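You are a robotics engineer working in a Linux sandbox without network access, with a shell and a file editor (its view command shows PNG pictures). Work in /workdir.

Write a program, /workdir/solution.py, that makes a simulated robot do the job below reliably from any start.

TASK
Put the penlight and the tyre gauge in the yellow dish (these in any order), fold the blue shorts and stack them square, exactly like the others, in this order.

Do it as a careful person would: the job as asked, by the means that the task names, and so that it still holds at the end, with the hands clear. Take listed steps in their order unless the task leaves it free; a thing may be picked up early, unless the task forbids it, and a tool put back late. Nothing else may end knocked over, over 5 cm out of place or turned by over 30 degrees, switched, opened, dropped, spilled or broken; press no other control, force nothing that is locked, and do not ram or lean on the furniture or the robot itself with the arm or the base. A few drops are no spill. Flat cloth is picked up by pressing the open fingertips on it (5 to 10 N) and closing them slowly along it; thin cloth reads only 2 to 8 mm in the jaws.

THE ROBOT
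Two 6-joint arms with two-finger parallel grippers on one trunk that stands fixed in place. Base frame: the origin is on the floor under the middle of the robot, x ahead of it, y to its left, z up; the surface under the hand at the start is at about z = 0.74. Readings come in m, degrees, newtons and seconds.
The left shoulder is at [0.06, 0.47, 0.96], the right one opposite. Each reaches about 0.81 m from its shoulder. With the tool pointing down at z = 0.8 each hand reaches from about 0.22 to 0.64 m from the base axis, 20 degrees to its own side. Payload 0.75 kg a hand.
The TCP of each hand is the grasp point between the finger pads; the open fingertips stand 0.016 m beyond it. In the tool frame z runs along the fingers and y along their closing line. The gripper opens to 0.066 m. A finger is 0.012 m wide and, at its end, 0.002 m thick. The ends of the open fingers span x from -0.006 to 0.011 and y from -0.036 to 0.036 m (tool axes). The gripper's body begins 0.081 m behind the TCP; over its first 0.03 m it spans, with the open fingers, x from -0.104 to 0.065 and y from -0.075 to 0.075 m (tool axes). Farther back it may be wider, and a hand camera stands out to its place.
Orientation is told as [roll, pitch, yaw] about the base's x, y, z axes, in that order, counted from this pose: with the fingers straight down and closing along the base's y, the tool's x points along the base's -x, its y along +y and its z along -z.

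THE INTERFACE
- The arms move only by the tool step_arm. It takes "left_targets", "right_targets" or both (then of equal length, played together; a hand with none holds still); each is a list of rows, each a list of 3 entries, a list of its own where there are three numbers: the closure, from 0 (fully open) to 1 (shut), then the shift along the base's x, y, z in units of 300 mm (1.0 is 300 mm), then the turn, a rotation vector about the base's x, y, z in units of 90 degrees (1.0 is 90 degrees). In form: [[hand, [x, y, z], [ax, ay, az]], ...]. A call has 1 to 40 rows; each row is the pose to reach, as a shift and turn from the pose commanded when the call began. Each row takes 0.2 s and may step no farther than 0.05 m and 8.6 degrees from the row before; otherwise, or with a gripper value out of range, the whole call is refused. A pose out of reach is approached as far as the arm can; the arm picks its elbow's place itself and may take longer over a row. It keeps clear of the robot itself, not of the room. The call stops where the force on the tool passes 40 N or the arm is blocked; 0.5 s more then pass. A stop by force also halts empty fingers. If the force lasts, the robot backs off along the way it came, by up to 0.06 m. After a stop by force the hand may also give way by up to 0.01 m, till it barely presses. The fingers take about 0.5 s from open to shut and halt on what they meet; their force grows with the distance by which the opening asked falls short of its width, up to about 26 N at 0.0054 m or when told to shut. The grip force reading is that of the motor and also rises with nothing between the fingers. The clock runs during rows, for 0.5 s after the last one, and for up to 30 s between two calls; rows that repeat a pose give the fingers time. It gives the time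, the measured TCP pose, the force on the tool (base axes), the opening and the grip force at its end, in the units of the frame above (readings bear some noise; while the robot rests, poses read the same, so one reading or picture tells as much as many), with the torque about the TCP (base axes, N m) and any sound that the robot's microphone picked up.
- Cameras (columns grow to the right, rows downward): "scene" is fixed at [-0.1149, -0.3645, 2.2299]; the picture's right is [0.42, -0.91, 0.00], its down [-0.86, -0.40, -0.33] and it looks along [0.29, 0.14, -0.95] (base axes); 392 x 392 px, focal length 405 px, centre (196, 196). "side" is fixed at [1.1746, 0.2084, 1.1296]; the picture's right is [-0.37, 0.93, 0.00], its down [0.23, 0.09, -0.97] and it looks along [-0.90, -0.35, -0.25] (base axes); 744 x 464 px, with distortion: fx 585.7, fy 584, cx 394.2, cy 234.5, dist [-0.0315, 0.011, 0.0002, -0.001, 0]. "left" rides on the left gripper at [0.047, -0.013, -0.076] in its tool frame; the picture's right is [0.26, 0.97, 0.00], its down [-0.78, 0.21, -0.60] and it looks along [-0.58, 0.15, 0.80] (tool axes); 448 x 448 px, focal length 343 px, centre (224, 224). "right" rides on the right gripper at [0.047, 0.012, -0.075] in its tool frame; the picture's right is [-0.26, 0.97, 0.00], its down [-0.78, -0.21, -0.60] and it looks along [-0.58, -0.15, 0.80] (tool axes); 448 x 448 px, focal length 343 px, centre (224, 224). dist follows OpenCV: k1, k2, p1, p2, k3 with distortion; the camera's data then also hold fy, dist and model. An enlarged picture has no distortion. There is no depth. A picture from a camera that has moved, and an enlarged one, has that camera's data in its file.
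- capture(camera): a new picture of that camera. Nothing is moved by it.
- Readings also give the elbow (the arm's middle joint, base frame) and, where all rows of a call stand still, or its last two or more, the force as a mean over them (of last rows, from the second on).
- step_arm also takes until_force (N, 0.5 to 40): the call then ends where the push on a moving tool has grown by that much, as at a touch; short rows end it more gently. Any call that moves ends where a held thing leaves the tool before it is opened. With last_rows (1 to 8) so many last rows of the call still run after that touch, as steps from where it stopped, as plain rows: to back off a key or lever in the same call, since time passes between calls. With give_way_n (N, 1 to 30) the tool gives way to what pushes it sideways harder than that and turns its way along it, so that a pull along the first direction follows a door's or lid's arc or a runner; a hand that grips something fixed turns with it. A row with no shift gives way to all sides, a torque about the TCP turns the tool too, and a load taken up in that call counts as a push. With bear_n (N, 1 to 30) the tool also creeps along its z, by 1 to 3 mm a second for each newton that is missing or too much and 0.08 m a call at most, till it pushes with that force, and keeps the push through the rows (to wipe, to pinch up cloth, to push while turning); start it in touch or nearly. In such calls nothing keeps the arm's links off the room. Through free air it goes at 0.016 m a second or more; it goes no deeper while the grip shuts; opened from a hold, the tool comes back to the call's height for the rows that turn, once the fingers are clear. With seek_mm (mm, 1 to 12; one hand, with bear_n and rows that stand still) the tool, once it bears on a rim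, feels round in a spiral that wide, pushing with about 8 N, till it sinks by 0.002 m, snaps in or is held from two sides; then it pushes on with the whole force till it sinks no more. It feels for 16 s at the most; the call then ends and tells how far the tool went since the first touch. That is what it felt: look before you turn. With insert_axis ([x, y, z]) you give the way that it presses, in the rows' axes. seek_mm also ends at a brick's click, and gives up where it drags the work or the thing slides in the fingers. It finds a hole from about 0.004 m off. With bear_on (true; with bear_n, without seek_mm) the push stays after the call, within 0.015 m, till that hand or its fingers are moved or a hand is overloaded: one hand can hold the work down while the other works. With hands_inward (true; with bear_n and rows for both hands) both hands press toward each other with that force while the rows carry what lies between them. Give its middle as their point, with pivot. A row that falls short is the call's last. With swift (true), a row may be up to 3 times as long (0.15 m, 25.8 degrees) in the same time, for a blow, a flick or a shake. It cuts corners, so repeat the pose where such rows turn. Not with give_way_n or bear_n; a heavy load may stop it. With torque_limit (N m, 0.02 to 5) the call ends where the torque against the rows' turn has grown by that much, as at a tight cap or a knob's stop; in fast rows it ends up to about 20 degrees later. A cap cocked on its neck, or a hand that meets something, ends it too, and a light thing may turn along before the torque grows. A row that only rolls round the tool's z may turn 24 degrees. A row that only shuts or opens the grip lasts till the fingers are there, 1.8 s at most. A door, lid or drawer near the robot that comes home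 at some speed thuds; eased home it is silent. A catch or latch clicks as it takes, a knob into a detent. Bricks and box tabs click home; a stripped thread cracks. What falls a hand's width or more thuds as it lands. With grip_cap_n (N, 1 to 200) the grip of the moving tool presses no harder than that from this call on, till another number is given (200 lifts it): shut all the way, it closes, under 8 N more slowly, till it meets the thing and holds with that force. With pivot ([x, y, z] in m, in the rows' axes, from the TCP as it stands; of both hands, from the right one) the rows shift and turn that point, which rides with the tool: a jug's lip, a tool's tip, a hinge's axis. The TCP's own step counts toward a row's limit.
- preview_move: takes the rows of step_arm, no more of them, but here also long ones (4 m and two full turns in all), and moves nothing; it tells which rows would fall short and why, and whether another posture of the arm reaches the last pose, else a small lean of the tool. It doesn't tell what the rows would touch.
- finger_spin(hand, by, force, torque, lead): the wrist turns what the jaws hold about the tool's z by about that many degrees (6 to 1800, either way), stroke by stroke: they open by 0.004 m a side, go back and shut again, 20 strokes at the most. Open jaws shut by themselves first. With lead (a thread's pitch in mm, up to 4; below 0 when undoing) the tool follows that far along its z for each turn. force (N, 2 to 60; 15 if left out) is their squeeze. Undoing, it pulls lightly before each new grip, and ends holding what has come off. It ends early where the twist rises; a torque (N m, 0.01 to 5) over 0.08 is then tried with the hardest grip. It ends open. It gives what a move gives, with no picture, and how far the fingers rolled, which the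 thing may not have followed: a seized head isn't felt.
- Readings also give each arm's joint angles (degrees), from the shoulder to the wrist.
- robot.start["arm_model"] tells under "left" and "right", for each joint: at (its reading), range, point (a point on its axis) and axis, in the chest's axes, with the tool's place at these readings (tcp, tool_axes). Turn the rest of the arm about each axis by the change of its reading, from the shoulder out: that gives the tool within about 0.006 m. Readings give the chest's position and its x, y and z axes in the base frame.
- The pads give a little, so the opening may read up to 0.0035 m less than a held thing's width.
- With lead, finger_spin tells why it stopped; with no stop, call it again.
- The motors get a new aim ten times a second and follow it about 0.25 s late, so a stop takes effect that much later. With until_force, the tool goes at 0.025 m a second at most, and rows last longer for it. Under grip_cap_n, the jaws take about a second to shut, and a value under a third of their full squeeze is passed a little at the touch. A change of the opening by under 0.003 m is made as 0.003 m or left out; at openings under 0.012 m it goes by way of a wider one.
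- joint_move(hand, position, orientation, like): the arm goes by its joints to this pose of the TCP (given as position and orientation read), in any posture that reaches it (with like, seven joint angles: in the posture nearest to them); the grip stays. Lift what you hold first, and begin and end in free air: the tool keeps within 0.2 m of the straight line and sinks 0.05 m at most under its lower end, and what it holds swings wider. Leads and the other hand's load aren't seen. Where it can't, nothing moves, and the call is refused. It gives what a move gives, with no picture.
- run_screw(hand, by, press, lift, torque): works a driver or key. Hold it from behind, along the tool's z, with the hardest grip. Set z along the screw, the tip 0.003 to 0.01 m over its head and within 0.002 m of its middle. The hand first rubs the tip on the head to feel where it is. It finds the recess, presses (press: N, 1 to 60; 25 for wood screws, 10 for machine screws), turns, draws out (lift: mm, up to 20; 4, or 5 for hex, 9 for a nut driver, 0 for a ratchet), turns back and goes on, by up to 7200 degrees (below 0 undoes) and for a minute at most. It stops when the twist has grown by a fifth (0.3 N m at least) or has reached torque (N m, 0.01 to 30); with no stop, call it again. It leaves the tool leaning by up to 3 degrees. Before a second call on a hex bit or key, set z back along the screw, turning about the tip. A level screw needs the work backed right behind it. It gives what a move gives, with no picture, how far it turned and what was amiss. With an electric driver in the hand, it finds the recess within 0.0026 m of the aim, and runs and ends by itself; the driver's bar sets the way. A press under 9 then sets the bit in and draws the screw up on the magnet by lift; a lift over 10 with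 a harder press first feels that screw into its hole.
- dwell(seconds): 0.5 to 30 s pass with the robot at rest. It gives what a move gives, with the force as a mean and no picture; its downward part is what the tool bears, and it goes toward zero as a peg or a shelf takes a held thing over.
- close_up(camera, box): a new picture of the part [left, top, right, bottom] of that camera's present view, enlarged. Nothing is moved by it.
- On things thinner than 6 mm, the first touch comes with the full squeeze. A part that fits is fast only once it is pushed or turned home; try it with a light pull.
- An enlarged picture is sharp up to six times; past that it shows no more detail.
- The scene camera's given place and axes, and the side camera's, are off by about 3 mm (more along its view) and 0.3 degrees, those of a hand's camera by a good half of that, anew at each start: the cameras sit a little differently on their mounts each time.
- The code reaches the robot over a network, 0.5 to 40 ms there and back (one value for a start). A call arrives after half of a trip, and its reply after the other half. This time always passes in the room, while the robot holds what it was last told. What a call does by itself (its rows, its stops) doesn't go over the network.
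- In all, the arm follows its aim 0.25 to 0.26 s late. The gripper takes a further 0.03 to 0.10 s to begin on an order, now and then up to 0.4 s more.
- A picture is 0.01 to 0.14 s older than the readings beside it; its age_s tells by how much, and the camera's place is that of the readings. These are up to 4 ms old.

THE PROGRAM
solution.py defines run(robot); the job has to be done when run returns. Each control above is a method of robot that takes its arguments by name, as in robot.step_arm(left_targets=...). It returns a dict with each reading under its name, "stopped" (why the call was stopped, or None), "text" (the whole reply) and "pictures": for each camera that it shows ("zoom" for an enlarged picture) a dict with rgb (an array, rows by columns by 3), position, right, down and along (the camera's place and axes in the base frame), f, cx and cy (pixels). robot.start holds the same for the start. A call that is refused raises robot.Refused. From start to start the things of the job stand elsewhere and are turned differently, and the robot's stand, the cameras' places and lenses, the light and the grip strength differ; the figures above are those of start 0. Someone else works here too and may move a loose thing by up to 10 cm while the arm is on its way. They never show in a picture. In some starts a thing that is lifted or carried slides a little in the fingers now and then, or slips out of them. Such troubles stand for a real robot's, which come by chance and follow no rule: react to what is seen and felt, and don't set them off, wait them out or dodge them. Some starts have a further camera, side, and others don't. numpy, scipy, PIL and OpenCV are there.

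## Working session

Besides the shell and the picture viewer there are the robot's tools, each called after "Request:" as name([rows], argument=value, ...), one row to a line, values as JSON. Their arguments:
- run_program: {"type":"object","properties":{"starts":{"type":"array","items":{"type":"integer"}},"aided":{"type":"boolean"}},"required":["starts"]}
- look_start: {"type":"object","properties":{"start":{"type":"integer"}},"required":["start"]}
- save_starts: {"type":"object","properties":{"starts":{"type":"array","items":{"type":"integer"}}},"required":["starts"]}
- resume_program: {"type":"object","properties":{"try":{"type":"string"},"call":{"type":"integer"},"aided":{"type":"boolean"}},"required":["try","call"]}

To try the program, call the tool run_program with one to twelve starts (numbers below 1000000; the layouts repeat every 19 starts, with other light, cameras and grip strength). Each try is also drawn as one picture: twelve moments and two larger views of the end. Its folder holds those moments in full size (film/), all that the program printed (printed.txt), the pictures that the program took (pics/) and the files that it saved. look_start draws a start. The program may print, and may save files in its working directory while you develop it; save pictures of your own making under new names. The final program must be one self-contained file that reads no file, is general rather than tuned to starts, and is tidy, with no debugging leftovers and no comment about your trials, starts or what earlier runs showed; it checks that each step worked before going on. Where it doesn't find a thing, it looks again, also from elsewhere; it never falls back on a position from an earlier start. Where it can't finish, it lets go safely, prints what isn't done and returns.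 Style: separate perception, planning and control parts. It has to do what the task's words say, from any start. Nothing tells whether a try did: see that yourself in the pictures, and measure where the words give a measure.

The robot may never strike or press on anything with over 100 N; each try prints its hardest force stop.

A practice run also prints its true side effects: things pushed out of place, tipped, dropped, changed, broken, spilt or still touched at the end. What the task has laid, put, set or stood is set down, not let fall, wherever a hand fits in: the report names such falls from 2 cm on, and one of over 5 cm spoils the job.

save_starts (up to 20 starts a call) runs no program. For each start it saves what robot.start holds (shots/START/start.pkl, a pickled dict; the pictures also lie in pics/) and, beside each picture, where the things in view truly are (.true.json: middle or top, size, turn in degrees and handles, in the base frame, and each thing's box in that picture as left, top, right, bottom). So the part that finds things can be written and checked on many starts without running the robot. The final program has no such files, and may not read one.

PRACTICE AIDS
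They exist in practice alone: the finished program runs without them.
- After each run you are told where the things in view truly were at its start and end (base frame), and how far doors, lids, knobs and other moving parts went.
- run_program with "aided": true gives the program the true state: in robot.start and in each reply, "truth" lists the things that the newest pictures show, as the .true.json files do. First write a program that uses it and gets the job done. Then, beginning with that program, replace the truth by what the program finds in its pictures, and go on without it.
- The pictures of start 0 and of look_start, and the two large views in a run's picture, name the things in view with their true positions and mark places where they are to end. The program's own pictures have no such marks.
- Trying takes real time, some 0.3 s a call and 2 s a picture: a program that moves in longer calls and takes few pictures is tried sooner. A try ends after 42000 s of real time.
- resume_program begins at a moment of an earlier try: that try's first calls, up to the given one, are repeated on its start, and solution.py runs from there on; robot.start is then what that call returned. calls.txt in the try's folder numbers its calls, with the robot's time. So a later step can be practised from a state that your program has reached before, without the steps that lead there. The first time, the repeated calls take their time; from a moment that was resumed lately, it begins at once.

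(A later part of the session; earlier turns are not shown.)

```bash
cd /workdir && cat src/b_perception*
```

```text
# ----------------------------------------------------------------------------
# Perception
# ----------------------------------------------------------------------------

Table = namedtuple("Table", "near left right front")
Look = namedtuple("Look", "colour height length width")

LOOKS = {
    "penlight": Look("red", 0.018, 0.066, 0.024),
    "tyre gauge": Look("green", 0.016, 0.069, 0.024),
    "dish": Look("yellow", 0.025, 0.150, 0.104),
}
TRAY_HEIGHT = 0.045

COLOURS = {
    "blue": lambda red, green, blue: blue - red > 0.16 * (blue + 10),
    "red": lambda red, green, blue: red > 1.65 * np.maximum(green, blue) + 5,
    "green": lambda red, green, blue: green > 1.17 * np.maximum(red, blue) + 3,
    "yellow": lambda red, green, blue: (blue < 0.66 * np.minimum(red, green)) & (green > 0.6 * red) & (red > 80),
}
# Corners of a wedge that encloses a finger, from its inner face in the tool frame.
FINGER = np.array([(x, y, z) for z, xs, ys in ((0.017, (-0.007, 0.012), (-0.001, 0.004)),
                                               (-0.055, (-0.028, 0.028), (-0.001, 0.028))) for x in xs for y in ys])
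HELD_THING = np.array([(x, y, z) for x in (-0.05, 0.05) for y in (-0.015, 0.015) for z in (-0.006, 0.016)])


def project(picture, points):
    """Pixels (column, row) of points in the base frame, and their depths."""
    offset = np.asarray(points, float) - picture["position"]
    depth = offset @ picture["along"]
    scale = picture["f"] / np.maximum(depth, 1e-3)
    return np.stack([picture["cx"] + scale * (offset @ picture["right"]),
                     picture["cy"] + scale * (offset @ picture["down"])], -1), depth


def gripper_silhouette(picture, position, axes, opening, holding):
    """The pixels of a hand camera's picture that its own fingers cover, and the thing that they hold."""
    covered = np.zeros(picture["rgb"].shape[:2], np.uint8)
    for corners in [(FINGER + (0, opening / 2, 0)) * (1, side, 1) for side in (1, -1)] + [HELD_THING] * holding:
        pixels, _ = project(picture, position + corners @ axes.T)
        cv2.fillConvexPoly(covered, cv2.convexHull(pixels.astype(np.int32)), 1)
    return covered


class TopView:
    """A picture laid out on a level plane; columns run along x and rows along y."""

    def __init__(self, picture, centre, half, z=TABLE, cell=0.002, covered=None):
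        self.picture, self.cell, self.z = picture, cell, z
        self.eye = np.asarray(picture["position"])
        self.centre = np.asarray(centre, float)[:2]
        self.origin = self.centre - half
        steps = np.arange(int(2 * half / cell) + 1) * cell
        xs, ys = np.meshgrid(self.origin[0] + steps, self.origin[1] + steps)
        self.points = np.stack([xs, ys], -1)
        pixels, depth = project(picture, np.stack([xs, ys, np.full_like(xs, z)], -1))
        pixels = (pixels - 0.5).astype(np.float32)
        rows, columns = picture["rgb"].shape[:2]
        self.framed = (depth > 0.02) & (pixels >= 0).all(-1) & (pixels <= (columns - 1, rows - 1)).all(-1)
        self.seen = self.framed if covered is None else self.framed & (cv2.remap(covered, pixels, None, cv2.INTER_NEAREST) == 0)
        self.rgb = cv2.remap(picture["rgb"].astype(np.float32), pixels, None, cv2.INTER_LINEAR,
                             borderMode=cv2.BORDER_REPLICATE)
        self.channels = np.moveaxis(cv2.GaussianBlur(self.rgb, (0, 0), 0.8), -1, 0)

    def world(self, pixels):
        return self.origin + np.asarray(pixels, float) * self.cell

    def pixels(self, points):
        return (np.asarray(points, float)[..., :2] - self.origin) / self.cell

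    def sample(self, image, points):
        columns, rows = np.moveaxis(np.clip(np.rint(self.pixels(points)).astype(int), 0, len(image) - 1), -1, 0)
        return image[rows, columns]

    def coloured(self, colour):
        return COLOURS[colour](*self.channels) & self.seen

    def warmth(self):
        red, _, blue = self.channels
        return (red - blue) / (red + blue + 10)

    def within(self, point, radius):
        return np.linalg.norm(self.points - np.asarray(point)[:2], axis=-1) < radius

    def grown(self, mask, margin):
        """The mask, widened by a margin or narrowed by a negative one."""
        if margin < 0:
            return ndimage.distance_transform_edt(mask) * self.cell > -margin
        return ndimage.distance_transform_edt(~mask) * self.cell <= margin if mask.any() else mask

    def area(self, mask):
        return mask.sum() * self.cell ** 2

    def beneath(self, depth):
        """Where the points at this depth under the plane appear."""
        return self.points + (self.eye[:2] - self.points) * depth / (self.eye[2] - self.z + depth)

    def behind(self, z):
        """What the view's points hide, or show, on the plane at another height."""
        return self.points + (self.points - self.eye[:2]) * (self.z - z) / (self.eye[2] - self.z)

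    def top_face(self, mask, height):
        """The silhouette of an upright thing without the sides that the camera sees."""
        return mask & self.sample(mask | ~self.seen, self.beneath(height))

    def box(self, mask):
        """The smallest rectangle round a patch, headed along its length."""
        centre, sides, angle = cv2.minAreaRect(np.argwhere(mask)[:, ::-1].astype(np.float32))
        frame = Frame(self.world(centre), wrapped(angle + (90 if sides[1] > sides[0] else 0), 180))
        return Box(frame, (max(sides) + 1) * self.cell, (min(sides) + 1) * self.cell)


def largest_patch(mask):
    labels, count = ndimage.label(mask)
    return labels == 1 + np.argmax(np.bincount(labels.ravel())[1:]) if count else mask


def likeness(patch, other):
    return (patch & other).sum() / max((patch | other).sum(), 1)


def fit_outline(view, mask, corners, guesses, hidden=None):
    """The frame in which an outline best matches a patch, and the mean distance between their edges."""
    clear = view.grown(view.seen if hidden is None else view.seen & ~hidden, -3 * view.cell)
    edge = (mask ^ ndimage.binary_erosion(mask)) & clear
    if not edge.any():
        return guesses[0], np.inf
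    gaps = ndimage.distance_transform_edt(~edge) * view.cell * np.where(mask, -1, 1) - view.cell / 2
    outline = along_outline(corners)
    middle = outline.mean(axis=0)

    def misfit(pose, shown):
        points = Frame(pose[:2], pose[2] * 500).world(outline[shown] - middle)
        return ndimage.map_coordinates(gaps, view.pixels(points).T[::-1], order=1, mode="nearest")

    def refined(frame):
        for _ in range(3):
            shown = view.sample(clear, frame.world(outline))
            if shown.sum() < 10:
                return frame, np.inf
            guess = np.array([*frame.world(middle), frame.angle / 500])
            fit = optimize.least_squares(lambda pose: np.append(misfit(pose, shown), 0.3 * (pose - guess)), guess,
                                         loss="soft_l1", f_scale=0.003, x_scale=0.01, max_nfev=25)
            frame = Frame(Frame(fit.x[:2], fit.x[2] * 500).world(-middle), wrapped(fit.x[2] * 500))
        return frame, float(np.abs(fit.fun).mean())

    return min(map(refined, guesses), key=lambda result: result[1])


def table_patch(view):
    """The table's top, with all that stands on it, and the warmth of its colour."""
    warmth, brightness = view.warmth(), view.channels[0]
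    ahead = view.seen & view.within((0.55, 0.0), 0.35) & (warmth > 0.04)
    usual = np.median(warmth[ahead])
    bare = view.seen & (np.abs(warmth - usual) < 0.5 * usual) & (brightness > 0.6 * np.median(brightness[ahead]))
    bare = largest_patch(view.grown(bare, -0.015))
    hull = cv2.convexHull(np.argwhere(view.grown(bare, 0.015))[:, ::-1].astype(np.int32))
    return cv2.fillConvexPoly(np.zeros(bare.shape, np.uint8), hull, 1) > 0, usual


def find_thing(view, name, allowed=True):
    """The rectangle round a thing that is known by its colour, or None unless it shows as a whole."""
    look = LOOKS[name]
    mask = view.coloured(look.colour) & allowed
    mask = mask & largest_patch(view.grown(mask, 0.006))
    mask = view.top_face(ndimage.binary_fill_holes(mask), look.height if name == "dish" else 0.0)
    if mask.sum() < 3:
        return None
    box = view.box(mask)
    whole = 0.8 * look.length < box.length < 1.4 * look.length and look.width - 0.012 < box.width < look.width + 0.025
    return box if whole else None


def refind_dish(view, dish):
    """The dish's frame from the hand that holds a thing over it, or None if it has gone."""
    hidden = view.coloured("red") | ndimage.binary_fill_holes(view.coloured("green"))
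    shown = view.seen & ~view.grown(hidden, 0.002)
    yellow = COLOURS["yellow"](*view.channels) & view.framed
    evidence = np.where(yellow, 1.0, -1.0 * shown).astype(np.float32)
    pull = 0.002 * np.linalg.norm(view.points - dish.frame.origin, axis=-1) / view.cell ** 2
    scores = []
    for turn in np.arange(-15, 16, 3.0):
        local = Frame(view.centre, dish.frame.angle + turn).local(view.points)
        inside = (np.abs(local) < (dish.length / 2, dish.width / 2)).all(axis=-1).astype(np.float32)
        score = cv2.filter2D(evidence, -1, inside, borderType=cv2.BORDER_CONSTANT) - pull
        scores.append((score.max(), Frame(view.points.reshape(-1, 2)[np.argmax(score)], dish.frame.angle + turn)))
    score, frame = max(scores, key=lambda entry: entry[0])
    return frame if view.area(yellow) > 0.0006 and score > 0.5 * yellow.sum() - pull.max() / 2 else None


def find_tray(view, table_warmth, on_table, expected=None):
    """The rectangle of the tray's rim, or None."""
    grey = view.seen & on_table & (view.warmth() < 0.6 * table_warmth)
    core = largest_patch(view.grown(ndimage.binary_fill_holes(view.grown(grey, 0.004)), -0.03))
    if not core.any():
        return None
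    rim = view.top_face(view.grown(core, 0.026) | ~on_table, TRAY_HEIGHT) & view.grown(core, 0.03)
    box = view.box(rim)
    if expected:
        hidden = view.grown(~on_table, 0.01) | view.grown(view.coloured("blue"), 0.004)
        guesses = [expected.frame, Frame(box.frame.origin, expected.frame.angle)]
        box = expected._replace(frame=fit_outline(view, rim, rectangle(expected.length, expected.width), guesses, hidden)[0])
    return box if 0.15 < box.width < box.length < 0.4 else None


class Cameras:
    def __init__(self, robot, arms):
        self.robot, self.arms = robot, arms
        self.scene = self.picture("scene")

    def picture(self, camera):
        return self.robot.capture(camera=camera)["pictures"][camera]

    def overview(self):
        return TopView(self.picture("scene"), (0.6, 0.0), 1.1, TABLE + 0.01, 0.004)

    def top_view(self, centre, half, z=TABLE, cell=0.002):
        """The surroundings of a point, from an enlarged scene picture."""
        middle, depth = project(self.scene, at(centre, z))
        size = np.array(self.scene["rgb"].shape[1::-1])
        reach = min(half * self.scene["f"] / depth, size.min() // 2)
        middle = np.clip(middle, reach, size - reach)
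        box = [int(value) for value in (*(middle - reach), *(middle + reach))]
        return TopView(self.robot.close_up(camera="scene", box=box)["pictures"]["zoom"], centre, half, z, cell)

    def hand_view(self, hand, centre, half, z=TABLE, cell=0.001, holding=False):
        picture, arms = self.picture(hand), self.arms
        covered = gripper_silhouette(picture, arms.position(hand), arms.axes(hand), arms.opening(hand), holding)
        return TopView(picture, centre, half, z, cell, covered)

    def held_patch(self, hand, name):
        """Where a thing shows in the picture of the hand that holds it."""
        picture = cv2.GaussianBlur(self.picture(hand)["rgb"].astype(np.float32), (0, 0), 2)
        return largest_patch(COLOURS[LOOKS[name].colour](*np.moveaxis(picture, -1, 0)))
```

```bash
cd /workdir && tail -22 src/a_geometry.py; echo ------; head -12 src/a_plans.py; echo -----; cat src/b_qcloth.py
```

```text
        fingers = (1 - share) * start.axes[:, 2] + share * goal.axes[:, 2]
        lean = (np.degrees(np.arctan2(np.linalg.norm(fingers[:2]), -fingers[2])), heading(fingers))
        axes, cost = carry_options(hand, position, yaw_of(start.axes) + share * turn, lean)
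        if not len(axes):
            raise Setback(f"the {hand} hand finds no way to {np.round(goal.position, 2)}")
        poses.append(Goal(position, axes[np.argmin(cost)], goal.closure))
    return poses + [goal._replace(position=at(goal.position, max(goal.position[2], height - 0.05))), goal]


def free_ways(starts, goals):
    """Poses for each hand that has a goal, on a way that keeps clear of the other hand."""
    choices = []
    for height, bulge in ((0.16, 0.0), (0.17, -0.08), (0.10, 0.03), (0.08, 0.08)):
        ways = {hand: poses_along(hand, starts[hand], goal, arc(hand, starts[hand].position, goal.position, bulge),
                                  TABLE + height) for hand, goal in goals.items()}
        waypoints = [dict(zip(ways, poses)) for poses in zip(*ways.values())]
        pairs = [[{**starts, **waypoint}[hand] for hand in HANDS] for waypoint in waypoints]
        choices.append((min(clearance(left.position, left.axes[None], right.position, right.axes[None]).item()
                            for left, right in pairs), waypoints))
        if choices[-1][0] > 0.02:
            break
    return max(choices, key=lambda choice: choice[0])[1]
------


# ----------------------------------------------------------------------------
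# Planning: places for the rigid things
# ----------------------------------------------------------------------------

def touches(box, point, margin):
    return bool((np.abs(box.frame.local(point)) < np.array([box.length, box.width]) / 2 + margin).all())


def lies_in(thing, dish):
    ends = thing.frame.world([(-thing.length / 2, 0), (thing.length / 2, 0)])
-----


Tip = namedtuple("Tip", "point inward sharpness", defaults=(1.0,))


def inward_at(view, cloth, point, radius):
    return unit(view.points[cloth & view.within(point, radius)].mean(axis=0) - point)


def cloth_tips(view, cloth, bare, radius=0.022):
    """Corners of the cloth's silhouette that stand out over bare ground."""
    size = int(radius / view.cell)
    disk = cv2.getStructuringElement(cv2.MORPH_ELLIPSE, (2 * size + 1,) * 2).astype(np.float32)
    cloth = view.grown(view.grown(cloth, -0.003), 0.003)
    share = cv2.filter2D((bare & ~cloth).astype(np.float32), -1, disk / disk.sum())
    share *= cloth & ~ndimage.binary_erosion(cloth)
    peaks = (share > 0.53) & (share < 0.8) & (share == ndimage.maximum_filter(share, 2 * size))
    return [Tip(point, inward_at(view, cloth, point, radius), sharpness)
            for point, sharpness in zip(view.points[peaks], share[peaks])]


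def tip_near(view, point, radius=0.03):
    """The cloth's corner close to where it is expected, or None."""
    cloth = view.coloured("blue")
    tips = cloth_tips(view, cloth, view.seen, 0.016)
    tips = [tip for tip in tips if distance(tip.point, point) < radius]
    return max(tips, key=lambda tip: tip.sharpness - 4 * distance(tip.point, point), default=None)


def outermost_tip(tips, expected):
    """Of the corners close to a frame's origin, a sharp one that lies farthest back, or None."""
    def cost(tip):
        return expected.local(tip.point)[0] + 3 * max(distance(tip.point, expected.origin) - 0.045, 0) - 0.15 * tip.sharpness

    return min((tip for tip in tips if distance(tip.point, expected.origin) < 0.12), key=cost, default=None)


def farthest_tip(view, cloth, way):
    """Where the cloth's silhouette reaches farthest in a direction, or None if there is none."""
    cloth = view.grown(largest_patch(view.grown(cloth, -0.003)), 0.003)
    point = max(view.points[cloth], key=lambda point: point @ way, default=None)
    return None if point is None else Tip(point, inward_at(view, cloth, point, 0.025))


def trailing_waist_ends(view, cloth, tips, way):
    """Two corners, one for each hand, with a straight edge of a waistband's length between them that faces this way along x."""
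    pairs = [{"left": left, "right": right} for left, right in itertools.permutations(tips, 2)
             if 0.3 < distance(left.point, right.point) < 0.41 and left.point[1] - right.point[1] > 0.25]
    for pair in sorted(pairs, key=lambda pair: -sum(way * tip.point[0] + 0.3 * tip.sharpness for tip in pair.values())):
        ends = {hand: tip.point for hand, tip in pair.items()}
        inside, outside = (view.sample(cloth, frame_between(ends).world(np.linspace((ahead, -0.13), (ahead, 0.13))))
                           for ahead in (-0.03 * way, 0.04 * way))
        if inside.all() and not outside.any():
            return ends
    return None


def run_end(view, mask, start, way, longest):
    """How far a patch goes on from a point in it."""
    steps = np.arange(0, longest, view.cell)
    inside = view.sample(mask, start + steps[:, None] * way)
    return longest if inside.all() else steps[np.argmin(inside)]


def inner_hem_corners(view, cloth, guess):
    """The corners of the left and right leg beside the gap between them, or None."""
    brightness = view.channels[2]
    size = int(0.014 / view.cell) | 1
    cloth = cloth & (brightness > 0.68 * ndimage.grey_closing(brightness, (size, size)))
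    cloth = view.grown(view.grown(cloth, -0.003), 0.003)
    local = guess.local(view.points)
    across = cv2.morphologyEx(cloth.astype(np.uint8), cv2.MORPH_CLOSE, np.ones((int(0.08 / view.cell) | 1, 1), np.uint8),
                              borderType=cv2.BORDER_CONSTANT, borderValue=0) > 0
    gap = across & ~cloth & view.seen & (np.abs(local) < (0.14, 0.1)).all(axis=-1)
    labels, count = ndimage.label(ndimage.binary_dilation(gap))
    patches = [gap & (labels == label) for label in range(1, count + 1)]
    gap = max(patches, key=lambda patch: np.ptp(local[patch][:, 0]), default=None)
    if gap is None or np.ptp(local[gap][:, 0]) < 0.015:
        return None
    points = local[gap]
    end = points[:, 0].max()
    mouth = points[np.abs(points[:, 0] - max(end - 0.018, points[:, 0].min())) < 0.004]
    corners = []
    for side, edge in ((1, mouth[:, 1].max()), (-1, mouth[:, 1].min())):
        start = guess.world((mouth[0, 0], edge + side * 0.013))
        corners.append(guess.world((mouth[0, 0] + run_end(view, cloth, start, direction(guess.angle), 0.06), edge)))
    return np.array(corners)


def edge_point(view, mask, frame, start, angle, longest=0.3):
    """Where a patch ends on the way from a point of a frame along one of its headings."""
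    start, way = frame.world(start), direction(frame.angle + angle)
    return start + way * run_end(view, mask, start, way, longest)


def fit_garment(view, mask, outline, angles, hidden=None):
    """Fits an outline to a patch of cloth, trying it at several headings."""
    centre = view.points[mask].mean(axis=0)
    middle = along_outline(outline).mean(axis=0)
    return fit_outline(view, mask, outline, [Frame(Frame(centre, angle).world(-middle), angle) for angle in angles], hidden)


def measure_strip(view, cloth):
    """The frame of the halved shorts, from the waist end of their fold, and how well they match their outline."""
    frame, misfit = fit_garment(view, cloth, HALVED, (-90,))
    first, last = (edge_point(view, cloth, frame, (along, 0.12), -90) for along in (0.04, 0.23))
    frame = Frame(first, heading(last - first))
    waist = frame.local(edge_point(view, cloth, frame, (0.06, 0.09), 180))[0]
    return Frame(frame.world((waist, 0)), frame.angle), misfit


def strip_edge(view, cloth, strip, along, side):
    """How far from the strip's fold its outer edge (side 1) or its inner edge (side -1) lies."""
    return strip.local(edge_point(view, cloth, strip, (along, 0.13), 90 * side))[1]


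def measure_pack(view, cloth, hidden, angle):
    """The tightest rectangle round the twice folded shorts, and how well they match their outline."""
    points, boxes = view.points[view.grown(view.grown(cloth, -0.004), 0.004)], []
    for frame in (Frame(np.zeros(2), angle + turn) for turn in np.arange(-7, 7.1, 0.5)):
        local = frame.local(points)
        low, high = local.min(axis=0), local.max(axis=0)
        boxes.append(Box(Frame(frame.world((low + high) / 2), frame.angle), *(high - low)))
    return min(boxes, key=lambda box: box.length + box.width), fit_garment(view, cloth, FOLDED, (angle,), hidden)[1]


def measure_overhang(view, frame, box):
    """How far the pile and all that lies on it stand out of a box in its frame: behind and to the right, ahead and to the left."""
    cloth = view.grown(largest_patch(view.grown(view.coloured("blue"), -0.004)), 0.004)
    local = box.frame.local(frame.local(view.points[view.top_face(cloth, PILE_TOP - TABLE - 0.01)]))
    return np.array([-local.min(axis=0), local.max(axis=0)]) - (box.length / 2, box.width / 2)
```

```bash
cd /workdir && cat src/c_control.py
```

```text
# ----------------------------------------------------------------------------
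# Control
# ----------------------------------------------------------------------------

ROW_STEP, ROW_TURN = 0.048, 8.0
SHUT = 1.0
EMPTY = 0.0006
PARKING = {hand: Goal(SHOULDER[hand] + (0.05, 0.26 * SIDE[hand], 0.04), tool_axes(45.0 * SIDE[hand])) for hand in HANDS}


def closure_for(opening):
    return float(np.clip(1 - opening / FULL_OPENING, 0, 1))


def stiffness(hand, point):
    """Newtons for each metre that the hand is told to go beyond what it touches."""
    return np.interp(distance(point, SHOULDER[hand]), [0.35, 0.5, 0.7], [1800, 1200, 550])


class Arms:
    """Moves the arms through absolute poses and keeps track of what they were told."""

    def __init__(self, robot):
        self.robot = robot
        self.readings = robot.start if "left_position" in robot.start else robot.dwell(seconds=0.5)
        self.aim = {hand: Goal(self.position(hand), self.axes(hand), closure_for(self.opening(hand))) for hand in HANDS}
        self.parked_error = {}

    def position(self, hand):
        return np.array(self.readings[hand + "_position"])

    def axes(self, hand):
        return Rotation.from_euler("xyz", self.readings[hand + "_orientation"], degrees=True).as_matrix() @ DOWN

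    def force(self, hand):
        return np.array(self.readings[hand + "_contact_force"])

    def torque(self, hand):
        return np.array(self.readings[hand + "_wrist_torque"])

    def opening(self, hand):
        return self.readings[hand + "_opening"]

    def grip_force(self, hand):
        return self.readings[hand + "_grip_force"]

    def error(self, hand):
        return self.position(hand) - self.aim[hand].position

    def move(self, *waypoints, step=ROW_STEP, hold=0, **options):
        """Goes through waypoints, each a Goal per hand. Tells whether the last was reached."""
        hands = [hand for hand in HANDS if any(hand in waypoint for waypoint in waypoints)]
        rows = [{hand: self.aim[hand] for hand in hands}]
        for waypoint in waypoints:
            rows += self._rows_between(rows[-1], waypoint, step)
        rows = rows[1:] + rows[-1:] * hold
        return all(self._play(rows[first:first + 40], options) for first in range(0, len(rows), 40))

    @staticmethod
    def _rows_between(start, waypoint, step):
        end = {hand: Goal(*(old if new is None else new for old, new in zip(goal, waypoint.get(hand, Goal()))))
               for hand, goal in start.items()}
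        count = int(np.ceil(max(max(np.linalg.norm(end[hand].position - goal.position) / step,
                                    angle_between(end[hand].axes, goal.axes) / ROW_TURN, 1) for hand, goal in start.items())))
        return [{hand: blend(goal, end[hand], share)._replace(closure=goal.closure + share * (end[hand].closure - goal.closure))
                 for hand, goal in start.items()} for share in np.arange(1, count + 1) / count]

    def _play(self, rows, options):
        targets = {}
        for hand in rows[0]:
            origin = self.aim[hand]
            targets[hand + "_targets"] = [
                [float(np.clip(row[hand].closure, 0, 1)), ((row[hand].position - origin.position) / 0.3).tolist(),
                 (Rotation.from_matrix(row[hand].axes @ origin.axes.T).as_rotvec() / (np.pi / 2)).tolist()]
                for row in rows]
        self.readings = self.robot.step_arm(**targets, **options)
        shortfall = re.search(r"\(row (\d+):[^)]*short by ([\d.]+) m", self.readings["text"])
        reached = not self.readings["stopped"] and "out of reach" not in self.readings["text"]
        for hand, goal in rows[-1].items():
            if reached:
                self.aim[hand] = goal
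            elif shortfall and not self.readings["stopped"] and float(shortfall[2]) < 0.012:
                self.aim[hand] = rows[int(shortfall[1]) - 1][hand]
            else:
                self.aim[hand] = Goal(self.position(hand), self.axes(hand), goal.closure)
        return reached

    def orient(self, positions, options):
        """Picks orientations for some hands that keep them clear of each other and of a hand that holds still."""
        still = {hand: self.aim[hand] for hand in HANDS if hand not in options}
        return choose_orientations({**positions, **{hand: aim.position for hand, aim in still.items()}},
                                   {**options, **{hand: (aim.axes[None], np.zeros(1)) for hand, aim in still.items()}})

    def carry(self, *places, **options):
        """Goes through places, each a (position, yaw[, lean]) per hand, leaning the tool as the reach demands."""
        waypoints = []
        for place in places:
            before = waypoints[-1] if waypoints else self.aim
            positions = {hand: np.array(wish[0], float) for hand, wish in place.items()}
            axes = self.orient(positions, {
                hand: carry_options(hand, positions[hand], *wish[1:], before=before[hand]) for hand, wish in place.items()})
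            waypoints.append({hand: Goal(positions[hand], axes[hand]) for hand in place})
        return self.move(*waypoints, **options)

    def travel(self, goals):
        """Takes hands to poses by way of free air."""
        if all(distance(self.aim[hand].position, goal.position) < 0.07
               and angle_between(self.aim[hand].axes, goal.axes) < 60 for hand, goal in goals.items()):
            return self.move(goals)
        return self.move(*free_ways(self.aim, goals))

    def shift(self, offsets, closure=None, **options):
        return self.move({hand: Goal(self.aim[hand].position + offset, None, closure)
                          for hand, offset in offsets.items()}, **options)

    def settle(self, positions, tolerance=0.004):
        """Brings the hands to positions as they are read, against the joints' friction."""
        for _ in range(3):
            offsets = {hand: position - self.position(hand) for hand, position in positions.items()}
            if max(map(np.linalg.norm, offsets.values())) < tolerance or not self.shift(offsets):
                break

    def set_closure(self, hands, *closures, **options):
        return self.move(*({hand: Goal(closure=closure) for hand in hands} for closure in closures), **options)

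    def withdraw(self, hands, height=0.07):
        """Draws the hands back along their fingers."""
        return self.shift({hand: -height * self.aim[hand].axes[:, 2] + 0.02 * UP for hand in hands})

    def is_parked(self, hand):
        return distance(self.aim[hand].position, PARKING[hand].position) < 0.06

    def park(self, hands=HANDS):
        """Swings hands out of the scene camera's view of the table, unless they are shut on something."""
        goals = {hand: PARKING[hand] for hand in hands if self.aim[hand].closure < 0.95 and not self.is_parked(hand)}
        if goals and self.travel(goals):
            for hand in goals:
                self._allow_for_creep(hand)

    def _allow_for_creep(self, hand):
        """Bearing on something shifts the robot's own aim, which shows as a changed error at the parking place."""
        creep = self.error(hand) - self.parked_error.setdefault(hand, self.error(hand))
        if np.linalg.norm(creep) > 0.01:
            self.aim[hand] = self.aim[hand]._replace(position=self.aim[hand].position + creep)


Pinch = namedtuple("Pinch", "point line opening freedom flips", defaults=((0.0, 180.0),))


class Hands:
    """Takes hold of things and of cloth, and lets them go."""

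    PRESS = 11.0
    GRIP = 28.0

    def __init__(self, arms):
        self.arms = arms

    def hover(self, pinches, later_turn=0.0, height=0.04, setback=0.0):
        """Brings the fingers over the points, closing along the lines."""
        arms = self.arms
        axes = arms.orient({hand: pinch.point + FINGERTIP * UP for hand, pinch in pinches.items()}, {
            hand: pinch_options(hand, pinch.point, pinch.line, pinch.freedom, later_turn, flips=pinch.flips)
            for hand, pinch in pinches.items()})
        goals = {}
        for hand, pinch in pinches.items():
            position = pinch.point + height * UP + axes[hand] @ (setback, 0, -FINGERTIP)
            goals[hand] = Goal(position, axes[hand], closure_for(pinch.opening))
        return arms.travel(goals)

    def fingertips(self, hand):
        return self.arms.position(hand) + FINGERTIP * self.arms.axes(hand)[:, 2]

    def holds(self):
        return {hand: self.fingertips(hand) for hand in HANDS}

    def tool_place(self, hand, point):
        """Where the tool stands when its fingertips are at a point."""
        return point - FINGERTIP * self.arms.axes(hand)[:, 2]

    def lower(self, hand, point, clear=0.035):
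        """Takes the fingertips to a point from straight above, or until they touch; tells how far above it they end."""
        arms, place = self.arms, self.tool_place(hand, point)
        arms.settle({hand: place + clear * UP}, 0.003)
        arms.shift({hand: place - arms.position(hand) + 0.005 * UP}, step=0.012)
        for _ in range(8):
            offset = place - arms.position(hand)
            if offset[2] > -0.002 or arms.force(hand)[2] > 6 or not arms.shift({hand: np.clip(offset, -0.006, 0.006)}):
                break
        if arms.force(hand)[2] > 6:
            arms.shift({hand: 0.003 * UP})
        return arms.position(hand)[2] - place[2]

    def shut(self, hands):
        """Shuts the fingers, and once more from a little wider where the grip stays weak."""
        arms = self.arms
        for again in range(3):
            if again:
                arms.move({hand: Goal(closure=closure_for(arms.opening(hand) + 0.004)) for hand in hands})
            if not arms.set_closure(hands, SHUT, grip_cap_n=self.GRIP):
                arms.set_closure(hands, SHUT)
            hands = [hand for hand in hands if arms.opening(hand) > EMPTY and arms.grip_force(hand) < 15]
            if not hands:
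                break

    def let_go(self, hand, margin=0.008):
        """Opens just enough to free a thing and rises off it."""
        self.arms.set_closure([hand], closure_for(self.arms.opening(hand) + margin))
        self.arms.withdraw([hand])

    def press(self, points, force=PRESS, level=False):
        """Presses the fingertips on the cloth; if asked, so that both of them bear."""
        arms = self.arms
        aim = {hand: self.tool_place(hand, point) - arms.error(hand) * [0.7, 0.7, 0] - 0.7 * force / stiffness(hand, point) * UP
               for hand, point in points.items()}
        arms.move({hand: Goal(at(aim[hand], arms.aim[hand].position[2])) for hand in aim},
                  {hand: Goal(aim[hand] + 0.018 * UP) for hand in aim}, {hand: Goal(aim[hand]) for hand in aim}, step=0.02)
        self._bear(points, force)
        if level:
            for angle in (4.0, 2.0, 1.0):
                self._roll_level(points, angle)
            self._bear(points, force)

    def _bear(self, points, force):
        arms = self.arms
        for _ in range(5):
            lacks = {hand: force - arms.force(hand)[2] for hand, point in points.items()
                     if arms.force(hand)[2] < force - 1.5 and self.fingertips(hand)[2] > point[2] - 0.018}
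            gaps = {hand: max(self.fingertips(hand)[2] - points[hand][2], 0) * (lack > force - 3) for hand, lack in lacks.items()}
            if not lacks or not arms.shift({hand: -min(gaps[hand] + (lack + 1) / stiffness(hand, points[hand]), 0.015) * UP
                                            for hand, lack in lacks.items()}):
                break

    def _roll_level(self, points, angle):
        """Lifts the fingers, rolls them the way the wrist's torque shows, and presses again."""
        arms, goals, lifts = self.arms, {}, {}
        for hand, point in points.items():
            aim = arms.aim[hand]
            torque = arms.torque(hand) - FINGERTIP * np.cross(arms.axes(hand)[:, 2], arms.force(hand))
            position = aim.position + 0.6 * at(point - self.fingertips(hand), 0)
            rolled = rolled_about_tips(position, aim.axes, angle * np.sign(torque @ hinge_of(aim.axes)))
            slack = min(posture(hand, rolled[0] + rise * UP, rolled[1]).slack for rise in (-0.01, 0.07))
            goals[hand] = Goal(*rolled) if slack > 0.5 else Goal(aim.position, aim.axes)
            lifts[hand] = (max(arms.error(hand)[2], 0) + 0.03) * UP
        raised = {hand: goal._replace(position=goal.position + lifts[hand]) for hand, goal in goals.items()}
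        arms.move({hand: Goal(arms.aim[hand].position + lifts[hand]) for hand in goals}, raised, raised, goals, step=0.025)

    def pinch(self, points, least=EMPTY, deeper=None, lift=0.025, force=PRESS, level=True, tug=False):
        """Gathers cloth under the hovering fingers and lifts it; tells whether each hand holds at least this thickness.

        With a step for each hand that leads deeper into the cloth, a thin hold is put back and tried again there.
        """
        arms, points, thin = self.arms, dict(points), list(points)
        closures = {hand: arms.aim[hand].closure for hand in points}
        for again in range(4 if deeper else 1):
            if again:
                self.put_back({hand: points[hand] for hand in thin}, closures)
                points.update({hand: points[hand] + at(deeper[hand], 0) / again for hand in thin})
            self.press({hand: points[hand] for hand in thin}, force + again, level and not again)
            self.shut(thin)
            arms.move({hand: Goal(arms.position(hand) + lift * UP) for hand in thin}, step=0.02)
            if tug and all(arms.opening(hand) > least for hand in points):
                self.tug()
            thin = [hand for hand in points if not least < arms.opening(hand) < 0.025]
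            if not thin:
                break
        return not thin

    def tug(self):
        """Pulls the hands apart for a moment, which draws out layers that are barely caught."""
        before = {hand: Goal(self.arms.aim[hand].position) for hand in HANDS}
        self.stretch(self.span() + 0.04, 10.0)
        self.arms.move(before)
        self.tighten(HANDS)

    def put_back(self, points, closures):
        """Sets pinched cloth down where it was, and smooths it by opening the fingers on it."""
        self.press(points, 6.0)
        self.arms.move({hand: Goal(closure=closures[hand]) for hand in points})
        self.arms.move({hand: Goal(self.tool_place(hand, point) + 0.05 * UP) for hand, point in points.items()})

    def approach(self, hand, path, height, way=None):
        """Brings the shut fingers over the start of a path, in a posture that can follow it."""
        axes = self.arms.orient({hand: path[0] + FINGERTIP * UP}, {hand: path_options(hand, path, way)})[hand]
        self.arms.travel({hand: Goal(path[0] + height * UP - FINGERTIP * axes[:, 2], axes, 0.9)})

    def drag(self, hand, path, force=6.0):
        """Presses the fingers on something flat and takes it along a path."""
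        arms = self.arms
        self.approach(hand, path, 0.045)
        self.press({hand: path[0]}, force + 3)
        lead = arms.aim[hand].position - at(self.fingertips(hand) - path[0], 0) - path[0]
        arms.move(*({hand: Goal(point + lead)} for point in path[1:]), step=0.025, bear_n=force)
        arms.shift({hand: at(path[-1] - self.fingertips(hand), 0)}, bear_n=force)
        arms.withdraw([hand], 0.09)

    def push(self, hand, start, end, tips_first=True):
        """Moves the fingertips just above the table from one point to another, and tells where they got."""
        arms, way = self.arms, at(unit((end - start)[:2]), 0)
        self.approach(hand, [start, end], 0.08, way[:2] if tips_first else None)
        self.lower(hand, start, 0.06)
        arms.shift({hand: at(end - self.fingertips(hand) - 0.004 * way, 0)}, step=0.02)
        for _ in range(3):
            offset = end - self.fingertips(hand)
            if offset @ way < 0.002 or not arms.shift({hand: at(offset, max(offset[2], -0.004))}):
                break
        reached = self.fingertips(hand)
        arms.shift({hand: -0.035 * way + 0.01 * UP})
        arms.withdraw([hand], 0.09)
        return reached

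    def slide(self, hand, offset, turn):
        """Moves what is gripped over the table, leaning along the fingers' faces as the reach demands."""
        arms = self.arms
        point, line = self.fingertips(hand) + offset, heading(arms.aim[hand].axes[:, 1]) + turn
        axes, cost = pinch_options(hand, point, line, 0, tilt=tilt_of(arms.aim[hand].axes))
        cost = cost + 1000 * (axes[:, :, 1] @ arms.aim[hand].axes[:, 1] < 0)
        axes = arms.orient({hand: point}, {hand: (axes, cost)})[hand]
        arms.move({hand: Goal(point - FINGERTIP * axes[:, 2] - arms.error(hand), axes)}, step=0.025)

    def holds_cloth(self, hand):
        return self.arms.aim[hand].closure > 0.94 and EMPTY < self.arms.opening(hand) < 0.025

    def both_hold(self):
        return all(map(self.holds_cloth, HANDS))

    def holds_thing(self, hand):
        return 0.012 < self.arms.opening(hand) < 0.036

    def tighten(self, hands):
        weak = [hand for hand in hands if self.holds_cloth(hand) and self.arms.grip_force(hand) < 15]
        if weak:
            self.arms.set_closure(weak, 0.95, SHUT)

    def span(self):
        return float(np.linalg.norm(self.arms.position("left") - self.arms.position("right")))

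    def stretch(self, longest, pull=7.5):
        """Moves the hands apart until the cloth is taut, and gives the span."""
        arms = self.arms
        while self.span() < longest:
            apart = unit(arms.position("left") - arms.position("right"))
            if (arms.force("right") - arms.force("left")) @ apart / 2 > pull:
                arms.shift({hand: -0.004 * SIDE[hand] * apart for hand in HANDS})
                break
            if not arms.shift({hand: 0.012 * SIDE[hand] * apart for hand in HANDS}):
                break
        return self.span()

    def lay(self, places):
        """Takes what hangs from both hands to a first place, lets it settle and lays it through the others."""
        for _ in range(3):
            laid = self.arms.carry(places[0], hold=4) and self.arms.carry(*places[1:], step=0.035)
            if not self.both_hold():
                raise Setback("the shorts slip out of the fingers")
            if laid:
                return
        raise Setback("the arms do not get through the laying")

    def release(self, hands, opening=0.045):
        self.arms.set_closure(hands, closure_for(opening))
        self.arms.withdraw(hands, 0.06)

    def leave_lying(self):
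        """Lowers the hands that are shut to the table, and takes both hands away."""
        arms = self.arms
        shut = [hand for hand in HANDS if arms.aim[hand].closure > 0.94]
        if shut:
            arms.shift({hand: min(TABLE + 0.02 - self.fingertips(hand)[2], 0) * UP for hand in shut}, step=0.03)
            self.release(shut)
        arms.park()
```

```bash
cd /workdir && cat src/d_things.py src/e_job.py
```

```text
# ----------------------------------------------------------------------------
# The job: finding things, and the rigid ones
# ----------------------------------------------------------------------------

class Workplace:
    """The robot at the table, and where things were last seen."""

    def __init__(self, robot):
        self.arms = Arms(robot)
        self.hands = Hands(self.arms)
        self.arms.park()
        self.cameras = Cameras(robot, self.arms)
        self.survey = self.cameras.overview()
        self.top, self.warmth = table_patch(self.survey)
        xs, ys = self.survey.points[self.top].T
        near = np.percentile(xs, 0.2) + 0.005
        self.table = Table(near, left=np.percentile(ys, 99.8), right=np.percentile(ys, 0.2), front=max(near + 0.025, 0.26))
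        self.last_seen = {}
        self.tray = None
        self.pile = None
        self.waist_corner = None

    def on_table(self, view):
        return self.survey.sample(self.top, view.behind(self.survey.z))

    def look_for(self, name):
        """Finds a small thing, first where it was last and then all over the table."""
        patch = largest_patch(self.survey.coloured(LOOKS[name].colour) & self.top)
        hint = self.last_seen.get(name, self.survey.points[patch].mean(axis=0) if patch.any() else None)
        tiles = [(self.table.near + x, self.table.left - y) for x in (0.2, 0.55) for y in (0.3, 0.7, 1.1)]
        looks = [(self.look_from_above, hint, 0.16), (self.look_by_hand, hint, 0.2)] if hint is not None else []
        looks += [(look, tile, 0.3) for look in (self.look_from_above, self.look_by_hand) for tile in tiles]
        for look, centre, half in looks:
            box = look(name, centre, half)
            if box:
                self.last_seen[name] = box.frame.origin
                return box
        raise Setback(f"the {name} is not to be seen")

    def look_from_above(self, name, centre, half):
        self.arms.park()
        view = self.cameras.top_view(centre, half, TABLE + LOOKS[name].height)
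        return find_thing(view, name, self.on_table(view))

    def look_by_hand(self, name, centre, half):
        view = self.view_by_hand(centre, half, TABLE + LOOKS[name].height)
        return find_thing(view, name, self.on_table(view))

    def view_by_hand(self, centre, half, z):
        hand = "left" if centre[1] > 0 else "right"
        position = at((np.clip(centre[0], 0.28, 0.42), centre[1]), TABLE + 0.12 + half)
        self.arms.park([other for other in HANDS if other != hand])
        self.arms.travel({hand: Goal(position, tool_axes(0.0, 18.0, 180.0), 0.0)})
        return self.cameras.hand_view(hand, centre, half, z, half / 150)

    def look_at_tray(self):
        """Finds the tray: where it is expected, or else as the largest grey patch on the left."""
        self.arms.park()
        for search in (self.tray is None, True):
            if search:
                view = self.cameras.overview()
                grey = view.grown(self.top & view.seen & (view.warmth() < 0.6 * self.warmth), -0.04)
                grey = largest_patch(grey & (view.points[..., 1] > self.table.left - 0.6))
                if not grey.any():
                    continue
            centre = view.points[grey].mean(axis=0) if search else self.tray.frame.origin
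            view = self.cameras.top_view(centre, 0.27, TABLE + TRAY_HEIGHT)
            box = find_tray(view, self.warmth, self.on_table(view), self.tray)
            if box:
                self.tray = box
                return box
        raise Setback("the tray is not to be seen")

    def look_at_pile(self, expected=None):
        """Finds the pile: where it is expected, or else as the largest blue patch that is not in the tray."""
        self.arms.park()
        expected = expected or self.pile
        if expected:
            centre = expected.world(PILE_MIDDLE)
        else:
            view = self.cameras.overview()
            patch = largest_patch(view.coloured("blue") & self.top & ~view.within(self.tray.frame.origin, 0.22))
            if view.area(patch) < 0.02:
                raise Setback("the pile is not to be seen")
            centre = view.points[patch].mean(axis=0)
        view = self.cameras.top_view(centre, 0.27, PILE_TOP)
        mask = largest_patch(view.coloured("blue") & view.grown(self.on_table(view), 0.06) & view.within(centre, 0.26))
        face = view.top_face(mask, PILE_TOP - TABLE - 0.01)
        angle = expected.angle if expected else 0.0
        frame, misfit = fit_garment(view, face, FOLDED, (angle - 20, angle, angle + 20))
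        if misfit > 0.02:
            raise Setback("the pile is not to be seen")
        self.pile, self.pile_view, self.pile_mask = frame, view, mask
        return frame

    def ground(self, point):
        return PILE_TOP if self.pile_view.sample(self.pile_mask, point) else TABLE

    def beside_pile(self, view):
        """What shows of the shorts in a scene view; against the pile they do not."""
        pile = self.pile_view.sample(self.pile_view.grown(self.pile_mask, 0.004), view.behind(self.pile_view.z))
        return view.coloured("blue") & ~pile

    def look_at_shorts(self, centre, half=0.33, z=TABLE + 0.01, cell=0.002):
        self.arms.park()
        view = self.cameras.top_view(centre, half, z, cell)
        cloth = largest_patch(self.beside_pile(view) & view.grown(self.on_table(view), 0.01))
        if view.area(cloth) < 0.01:
            raise Setback("the shorts are not where they should be")
        return view, cloth

    def find_shorts(self):
        """The middle of the shorts, wherever they lie on the table."""
        self.arms.park()
        for _ in range(2):
            view = self.cameras.overview()
            cloth = largest_patch(view.grown(self.beside_pile(view) & self.top, -0.01))
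            if view.area(cloth) > 0.004:
                return view.points[cloth].mean(axis=0)
        raise Setback("the shorts are not to be seen")


class Tidier:
    """Puts the small things in the dish and shifts the tray."""

    def __init__(self, workplace):
        self.workplace = workplace
        self.arms, self.hands, self.cameras = workplace.arms, workplace.hands, workplace.cameras

    def put_in_dish(self, name, other):
        """Works on until the thing is seen in the dish; the left hand passes on what the right cannot reach."""
        for _ in range(8):
            thing, dish, neighbour = map(self.workplace.look_for, (name, "dish", other))
            if lies_in(thing, dish):
                return
            hand = picking_hand(thing)
            if thing.frame.origin[0] < PLATFORM_EDGE + 0.055:
                self.hands.push(hand, *raking(thing.frame.origin), tips_first=False)
            elif self.pick_up(hand, name, thing.frame):
                relay = relay_place(self.workplace.table, self.workplace.tray, neighbour)
                if hand == "left":
                    self.set_down(hand, relay)
                else:
                    self.lay_in(name, dish, place_in_dish(dish, neighbour), relay)
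            self.workplace.last_seen[name] = self.arms.position(hand)[:2]
        raise Setback(f"the {name} does not get into the dish")

    def pick_up(self, hand, name, frame):
        ground = self.workplace.ground(frame.origin)
        for _ in range(3):
            self.hands.hover({hand: Pinch(at(frame.origin, ground), frame.angle + 90, 0.052, 45)}, height=0.06, setback=0.025)
            seen = find_thing(self.cameras.hand_view(hand, frame.origin, 0.16, ground + LOOKS[name].height), name)
            if seen is None:
                return False
            moved = distance(seen.frame.origin, frame.origin) > 0.022 or abs(wrapped(seen.frame.angle - frame.angle, 180)) > 12
            frame = seen.frame
            if not moved:
                break
        if not moved and self.hands.lower(hand, at(frame.origin, ground)) < 0.012:
            self.hands.shut([hand])
            if self.hands.holds_thing(hand):
                self.arms.shift({hand: 0.05 * UP}, step=0.025)
                if self.hands.holds_thing(hand):
                    return True
        self.hands.let_go(hand)
        return False

    def carry(self, hand, frame, rise=0.0):
        """Carries the held thing low over the table to a place, and tells whether it is still held."""
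        arms, point = self.arms, at(frame.origin, TABLE + 0.045 + rise)
        axes, cost = pinch_options(hand, point, frame.angle + 90, 0, tilt=tilt_of(arms.axes(hand)))
        axes = arms.orient({hand: point}, {hand: (axes, cost + 0.06 * angle_between(axes, arms.axes(hand)))})[hand]
        goal = Goal(point - FINGERTIP * axes[:, 2], axes)
        points = way_past(self.workplace.tray, arms.aim[hand].position, goal.position)
        poses = poses_along(hand, arms.aim[hand], goal, points, TABLE + 0.05 + rise + FINGERTIP)
        if arms.move(*({hand: pose} for pose in poses)) and self.hands.holds_thing(hand):
            return True
        if self.hands.holds_thing(hand):
            self.hands.lower(hand, at(arms.position(hand), TABLE + 0.004))
        self.hands.let_go(hand)
        return False

    def set_down(self, hand, frame):
        if self.carry(hand, frame):
            self.hands.lower(hand, at(frame.origin, TABLE + 0.003))
            self.hands.let_go(hand, 0.025)

    def carry_to_dish(self, name, frame):
        """Carries the held thing low over the dish; higher over its rim only if it has swung down in the fingers."""
        before = self.cameras.held_patch("right", name)
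        if not self.carry("right", Frame(frame.origin + (0, 0.13), frame.angle)):
            return False
        rise = 0.03 * (likeness(before, self.cameras.held_patch("right", name)) < 0.7)
        self.arms.shift({"right": rise * UP})
        return self.carry("right", frame, rise)

    def lay_in(self, name, dish, offset, relay):
        """Lays the held thing in the dish, or back on the table if the dish has gone."""
        for _ in range(3):
            if not self.carry_to_dish(name, Frame(dish.frame.world(offset), dish.frame.angle)):
                return
            view = self.cameras.hand_view("right", dish.frame.origin, 0.15, TABLE + LOOKS["dish"].height, 0.0015, True)
            frame = refind_dish(view, dish)
            if frame is None:
                break
            along, across = dish.frame.local(frame.origin)
            if abs(along) < 0.045 and abs(across) < 0.02:
                self.hands.lower("right", at(dish.frame.world(offset + (0, across)), TABLE + 0.009))
                return self.hands.let_go("right")
            dish = dish._replace(frame=frame)
        self.set_down("right", relay)

    def slide_tray(self, goal):
        """Slides the tray to a place by one of its walls."""
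        arms, hands = self.arms, self.hands
        for attempt in range(5):
            tray = self.workplace.look_at_tray()
            if distance(tray.frame.origin, goal.origin) < 0.02 + 0.005 * attempt and abs(tray.frame.angle - goal.angle) < 18:
                return
            hold, line = tray_hold(tray, goal)
            wall = at(tray.frame.world(hold), TABLE + TRAY_HEIGHT - 0.018)
            hands.hover({"left": Pinch(wall, tray.frame.angle + line, 0.036 + 0.007 * attempt, 0)}, height=0.06)
            if hands.lower("left", wall) < 0.01:
                hands.shut(["left"])
                if arms.opening("left") > EMPTY:
                    hands.slide("left", at(goal.world(hold) - wall[:2], 0.003), goal.angle - tray.frame.angle)
                    self.workplace.tray = tray._replace(frame=goal)
            hands.let_go("left", 0.025)
        raise Setback("the tray does not slide to its place")

    def slide_pile(self, goal, tolerance):
        """Drags the pile to a place with a fingertip."""
        dish = self.workplace.look_for("dish")
        for _ in range(6):
            if pile_offset(self.workplace.pile, goal) < tolerance:
                return
            self.hands.drag("right", [at(point, PILE_TOP) for point in plan_drag(self.workplace.pile, goal, dish)])
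            self.workplace.look_at_pile(goal)
        raise Setback("the pile does not slide to its place")

    def push_stack(self, goal):
        """Pushes the pile by its sides, which leaves what lies on top alone, and learns where they touch the fingers."""
        workplace, dish, play = self.workplace, self.workplace.look_for("dish"), {}
        for _ in range(16):
            push = plan_push(workplace.pile, goal, dish)
            if push is None:
                break
            end = push.start + (push.length + play.get(push.side, -0.008)) * push.way
            reached = self.hands.push(push.hand, at(push.start - PUSH_RUN_UP * push.way, PUSH_HEIGHT), at(end, PUSH_HEIGHT))
            pile = workplace.look_at_pile(Frame(workplace.pile.origin + push.length * push.way, workplace.pile.angle))
            moved = (pile.world(push.hold) - push.start) @ push.way
            play[push.side] = np.clip((reached[:2] - push.start) @ push.way - moved, -0.02, 0.02)
        if not lies_near(workplace.pile, goal, 0.04, 25):
            raise Setback("the pile does not get back to its place")


# ----------------------------------------------------------------------------
# The job as a whole
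# ----------------------------------------------------------------------------

class Job:
    """Does the steps in their order, and leaves the pile and the tray where they were."""

    FOLDING_TRIES = 10
    PATIENCE = 1700.0

    def __init__(self, robot):
        self.workplace = Workplace(robot)
        self.tidier = Tidier(self.workplace)
        self.spreader = Spreader(self.workplace)
        self.folder = Folder(self.workplace)
        self.tray_home = self.workplace.look_at_tray().frame
        self.pile_home = self.workplace.look_at_pile()
        self.pile_fetched = False
        self.stacked = False

    def steps(self):
        return [
            ("the penlight is not in the dish", lambda: self.tidier.put_in_dish("penlight", "tyre gauge")),
            ("the tyre gauge is not in the dish", lambda: self.tidier.put_in_dish("tyre gauge", "penlight")),
            ("the shorts are not folded and stacked", self.fold_and_stack),
            ("the pile is not back in its place", self.return_pile),
            ("the tray is not back in its place", self.return_tray),
            ("the dish does not hold both things at the end", self.check_dish),
        ]

    def attempt(self, step):
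        """Does a step, and gives the reason if it fails."""
        try:
            step()
        except (Setback, self.workplace.arms.robot.Refused) as failure:
            return str(failure)
        except (ValueError, IndexError):
            return "a picture does not show what it should"
        return None

    def fold_and_stack(self):
        workplace = self.workplace
        self.tidier.slide_tray(tray_aside(workplace.table, workplace.look_at_tray()))
        dish = workplace.look_for("dish")
        aside, stacking = pile_aside(workplace.table, workplace.look_at_pile(), dish), stacking_place(workplace.table, dish)
        self.tidier.slide_pile(aside, 0.03)
        for tries_left in reversed(range(self.FOLDING_TRIES)):
            reason = self.attempt(self.fold) or self.attempt(lambda: self.stack(stacking))
            if reason is None:
                return
            last = not tries_left or self.out_of_patience()
            if self.pile_fetched and not (last and self.stacked):
                self.make_room(aside)
            if last:
                self.spreader.put_down()
                raise Setback(reason)

    def fold(self):
        self.spreader.take_waistband()
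        self.folder.halve(self.folder.lay_flat())
        self.folder.fold_across()

    def stack(self, stacking):
        """Brings the pile to where both hands reach over it, and lays the folded shorts on it till they lie square."""
        folder = self.folder
        pack, hold = folder.set_aside(stacking)
        for _ in range(3):
            self.pile_fetched = True
            self.workplace.look_at_pile()
            self.tidier.slide_pile(stacking, 0.02)
            holds = folder.lay_on_pile(pack, hold)
            self.stacked = True
            if folder.lies_square():
                return
            if self.out_of_patience():
                break
            folder.take_back(holds)
            self.stacked = False
            pack, hold = folder.set_aside(stacking)
        raise Setback("the shorts do not lie square on the pile")

    def out_of_patience(self):
        return self.workplace.arms.readings["clock"] > self.PATIENCE

    def make_room(self, aside):
        """Parts the shorts from the pile, and moves the pile out of their way again."""
        if self.workplace.waist_corner is None:
            self.spreader.take_off_pile()
        else:
            self.workplace.hands.leave_lying()
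        self.stacked = False
        self.workplace.look_at_pile()
        self.tidier.slide_pile(aside, 0.03)
        self.pile_fetched = False

    def return_pile(self):
        self.workplace.look_at_pile()
        if self.stacked:
            self.tidier.push_stack(self.pile_home)
        else:
            self.tidier.slide_pile(self.pile_home, 0.025)

    def return_tray(self):
        if not self.stacked and not touches(self.workplace.tray, self.workplace.find_shorts(), 0.0):
            raise Setback("the shorts lie in its way")
        self.tidier.slide_tray(self.tray_home)

    def check_dish(self):
        self.tidier.put_in_dish("penlight", "tyre gauge")
        self.tidier.put_in_dish("tyre gauge", "penlight")

    def clear_hands(self):
        """Sets down whatever is still held, and takes the hands away."""
        arms, hands = self.workplace.arms, self.workplace.hands
        for hand in HANDS:
            if arms.aim[hand].closure > 0.94:
                if arms.opening(hand) > EMPTY:
                    point = hands.fingertips(hand)
                    arms.shift({hand: (self.workplace.ground(point) + 0.02 - point[2]) * UP}, step=0.03)
                hands.let_go(hand, 0.02)
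        arms.park()


def run(robot):
    try:
        job = Job(robot)
    except (Setback, robot.Refused) as failure:
        print(f"Nothing is done: {failure}.")
        return
    for shortcoming, step in job.steps():
        reason = job.attempt(step)
        job.attempt(job.clear_hands)
        if reason:
            print(f"Not done: {shortcoming} ({reason}).")
```

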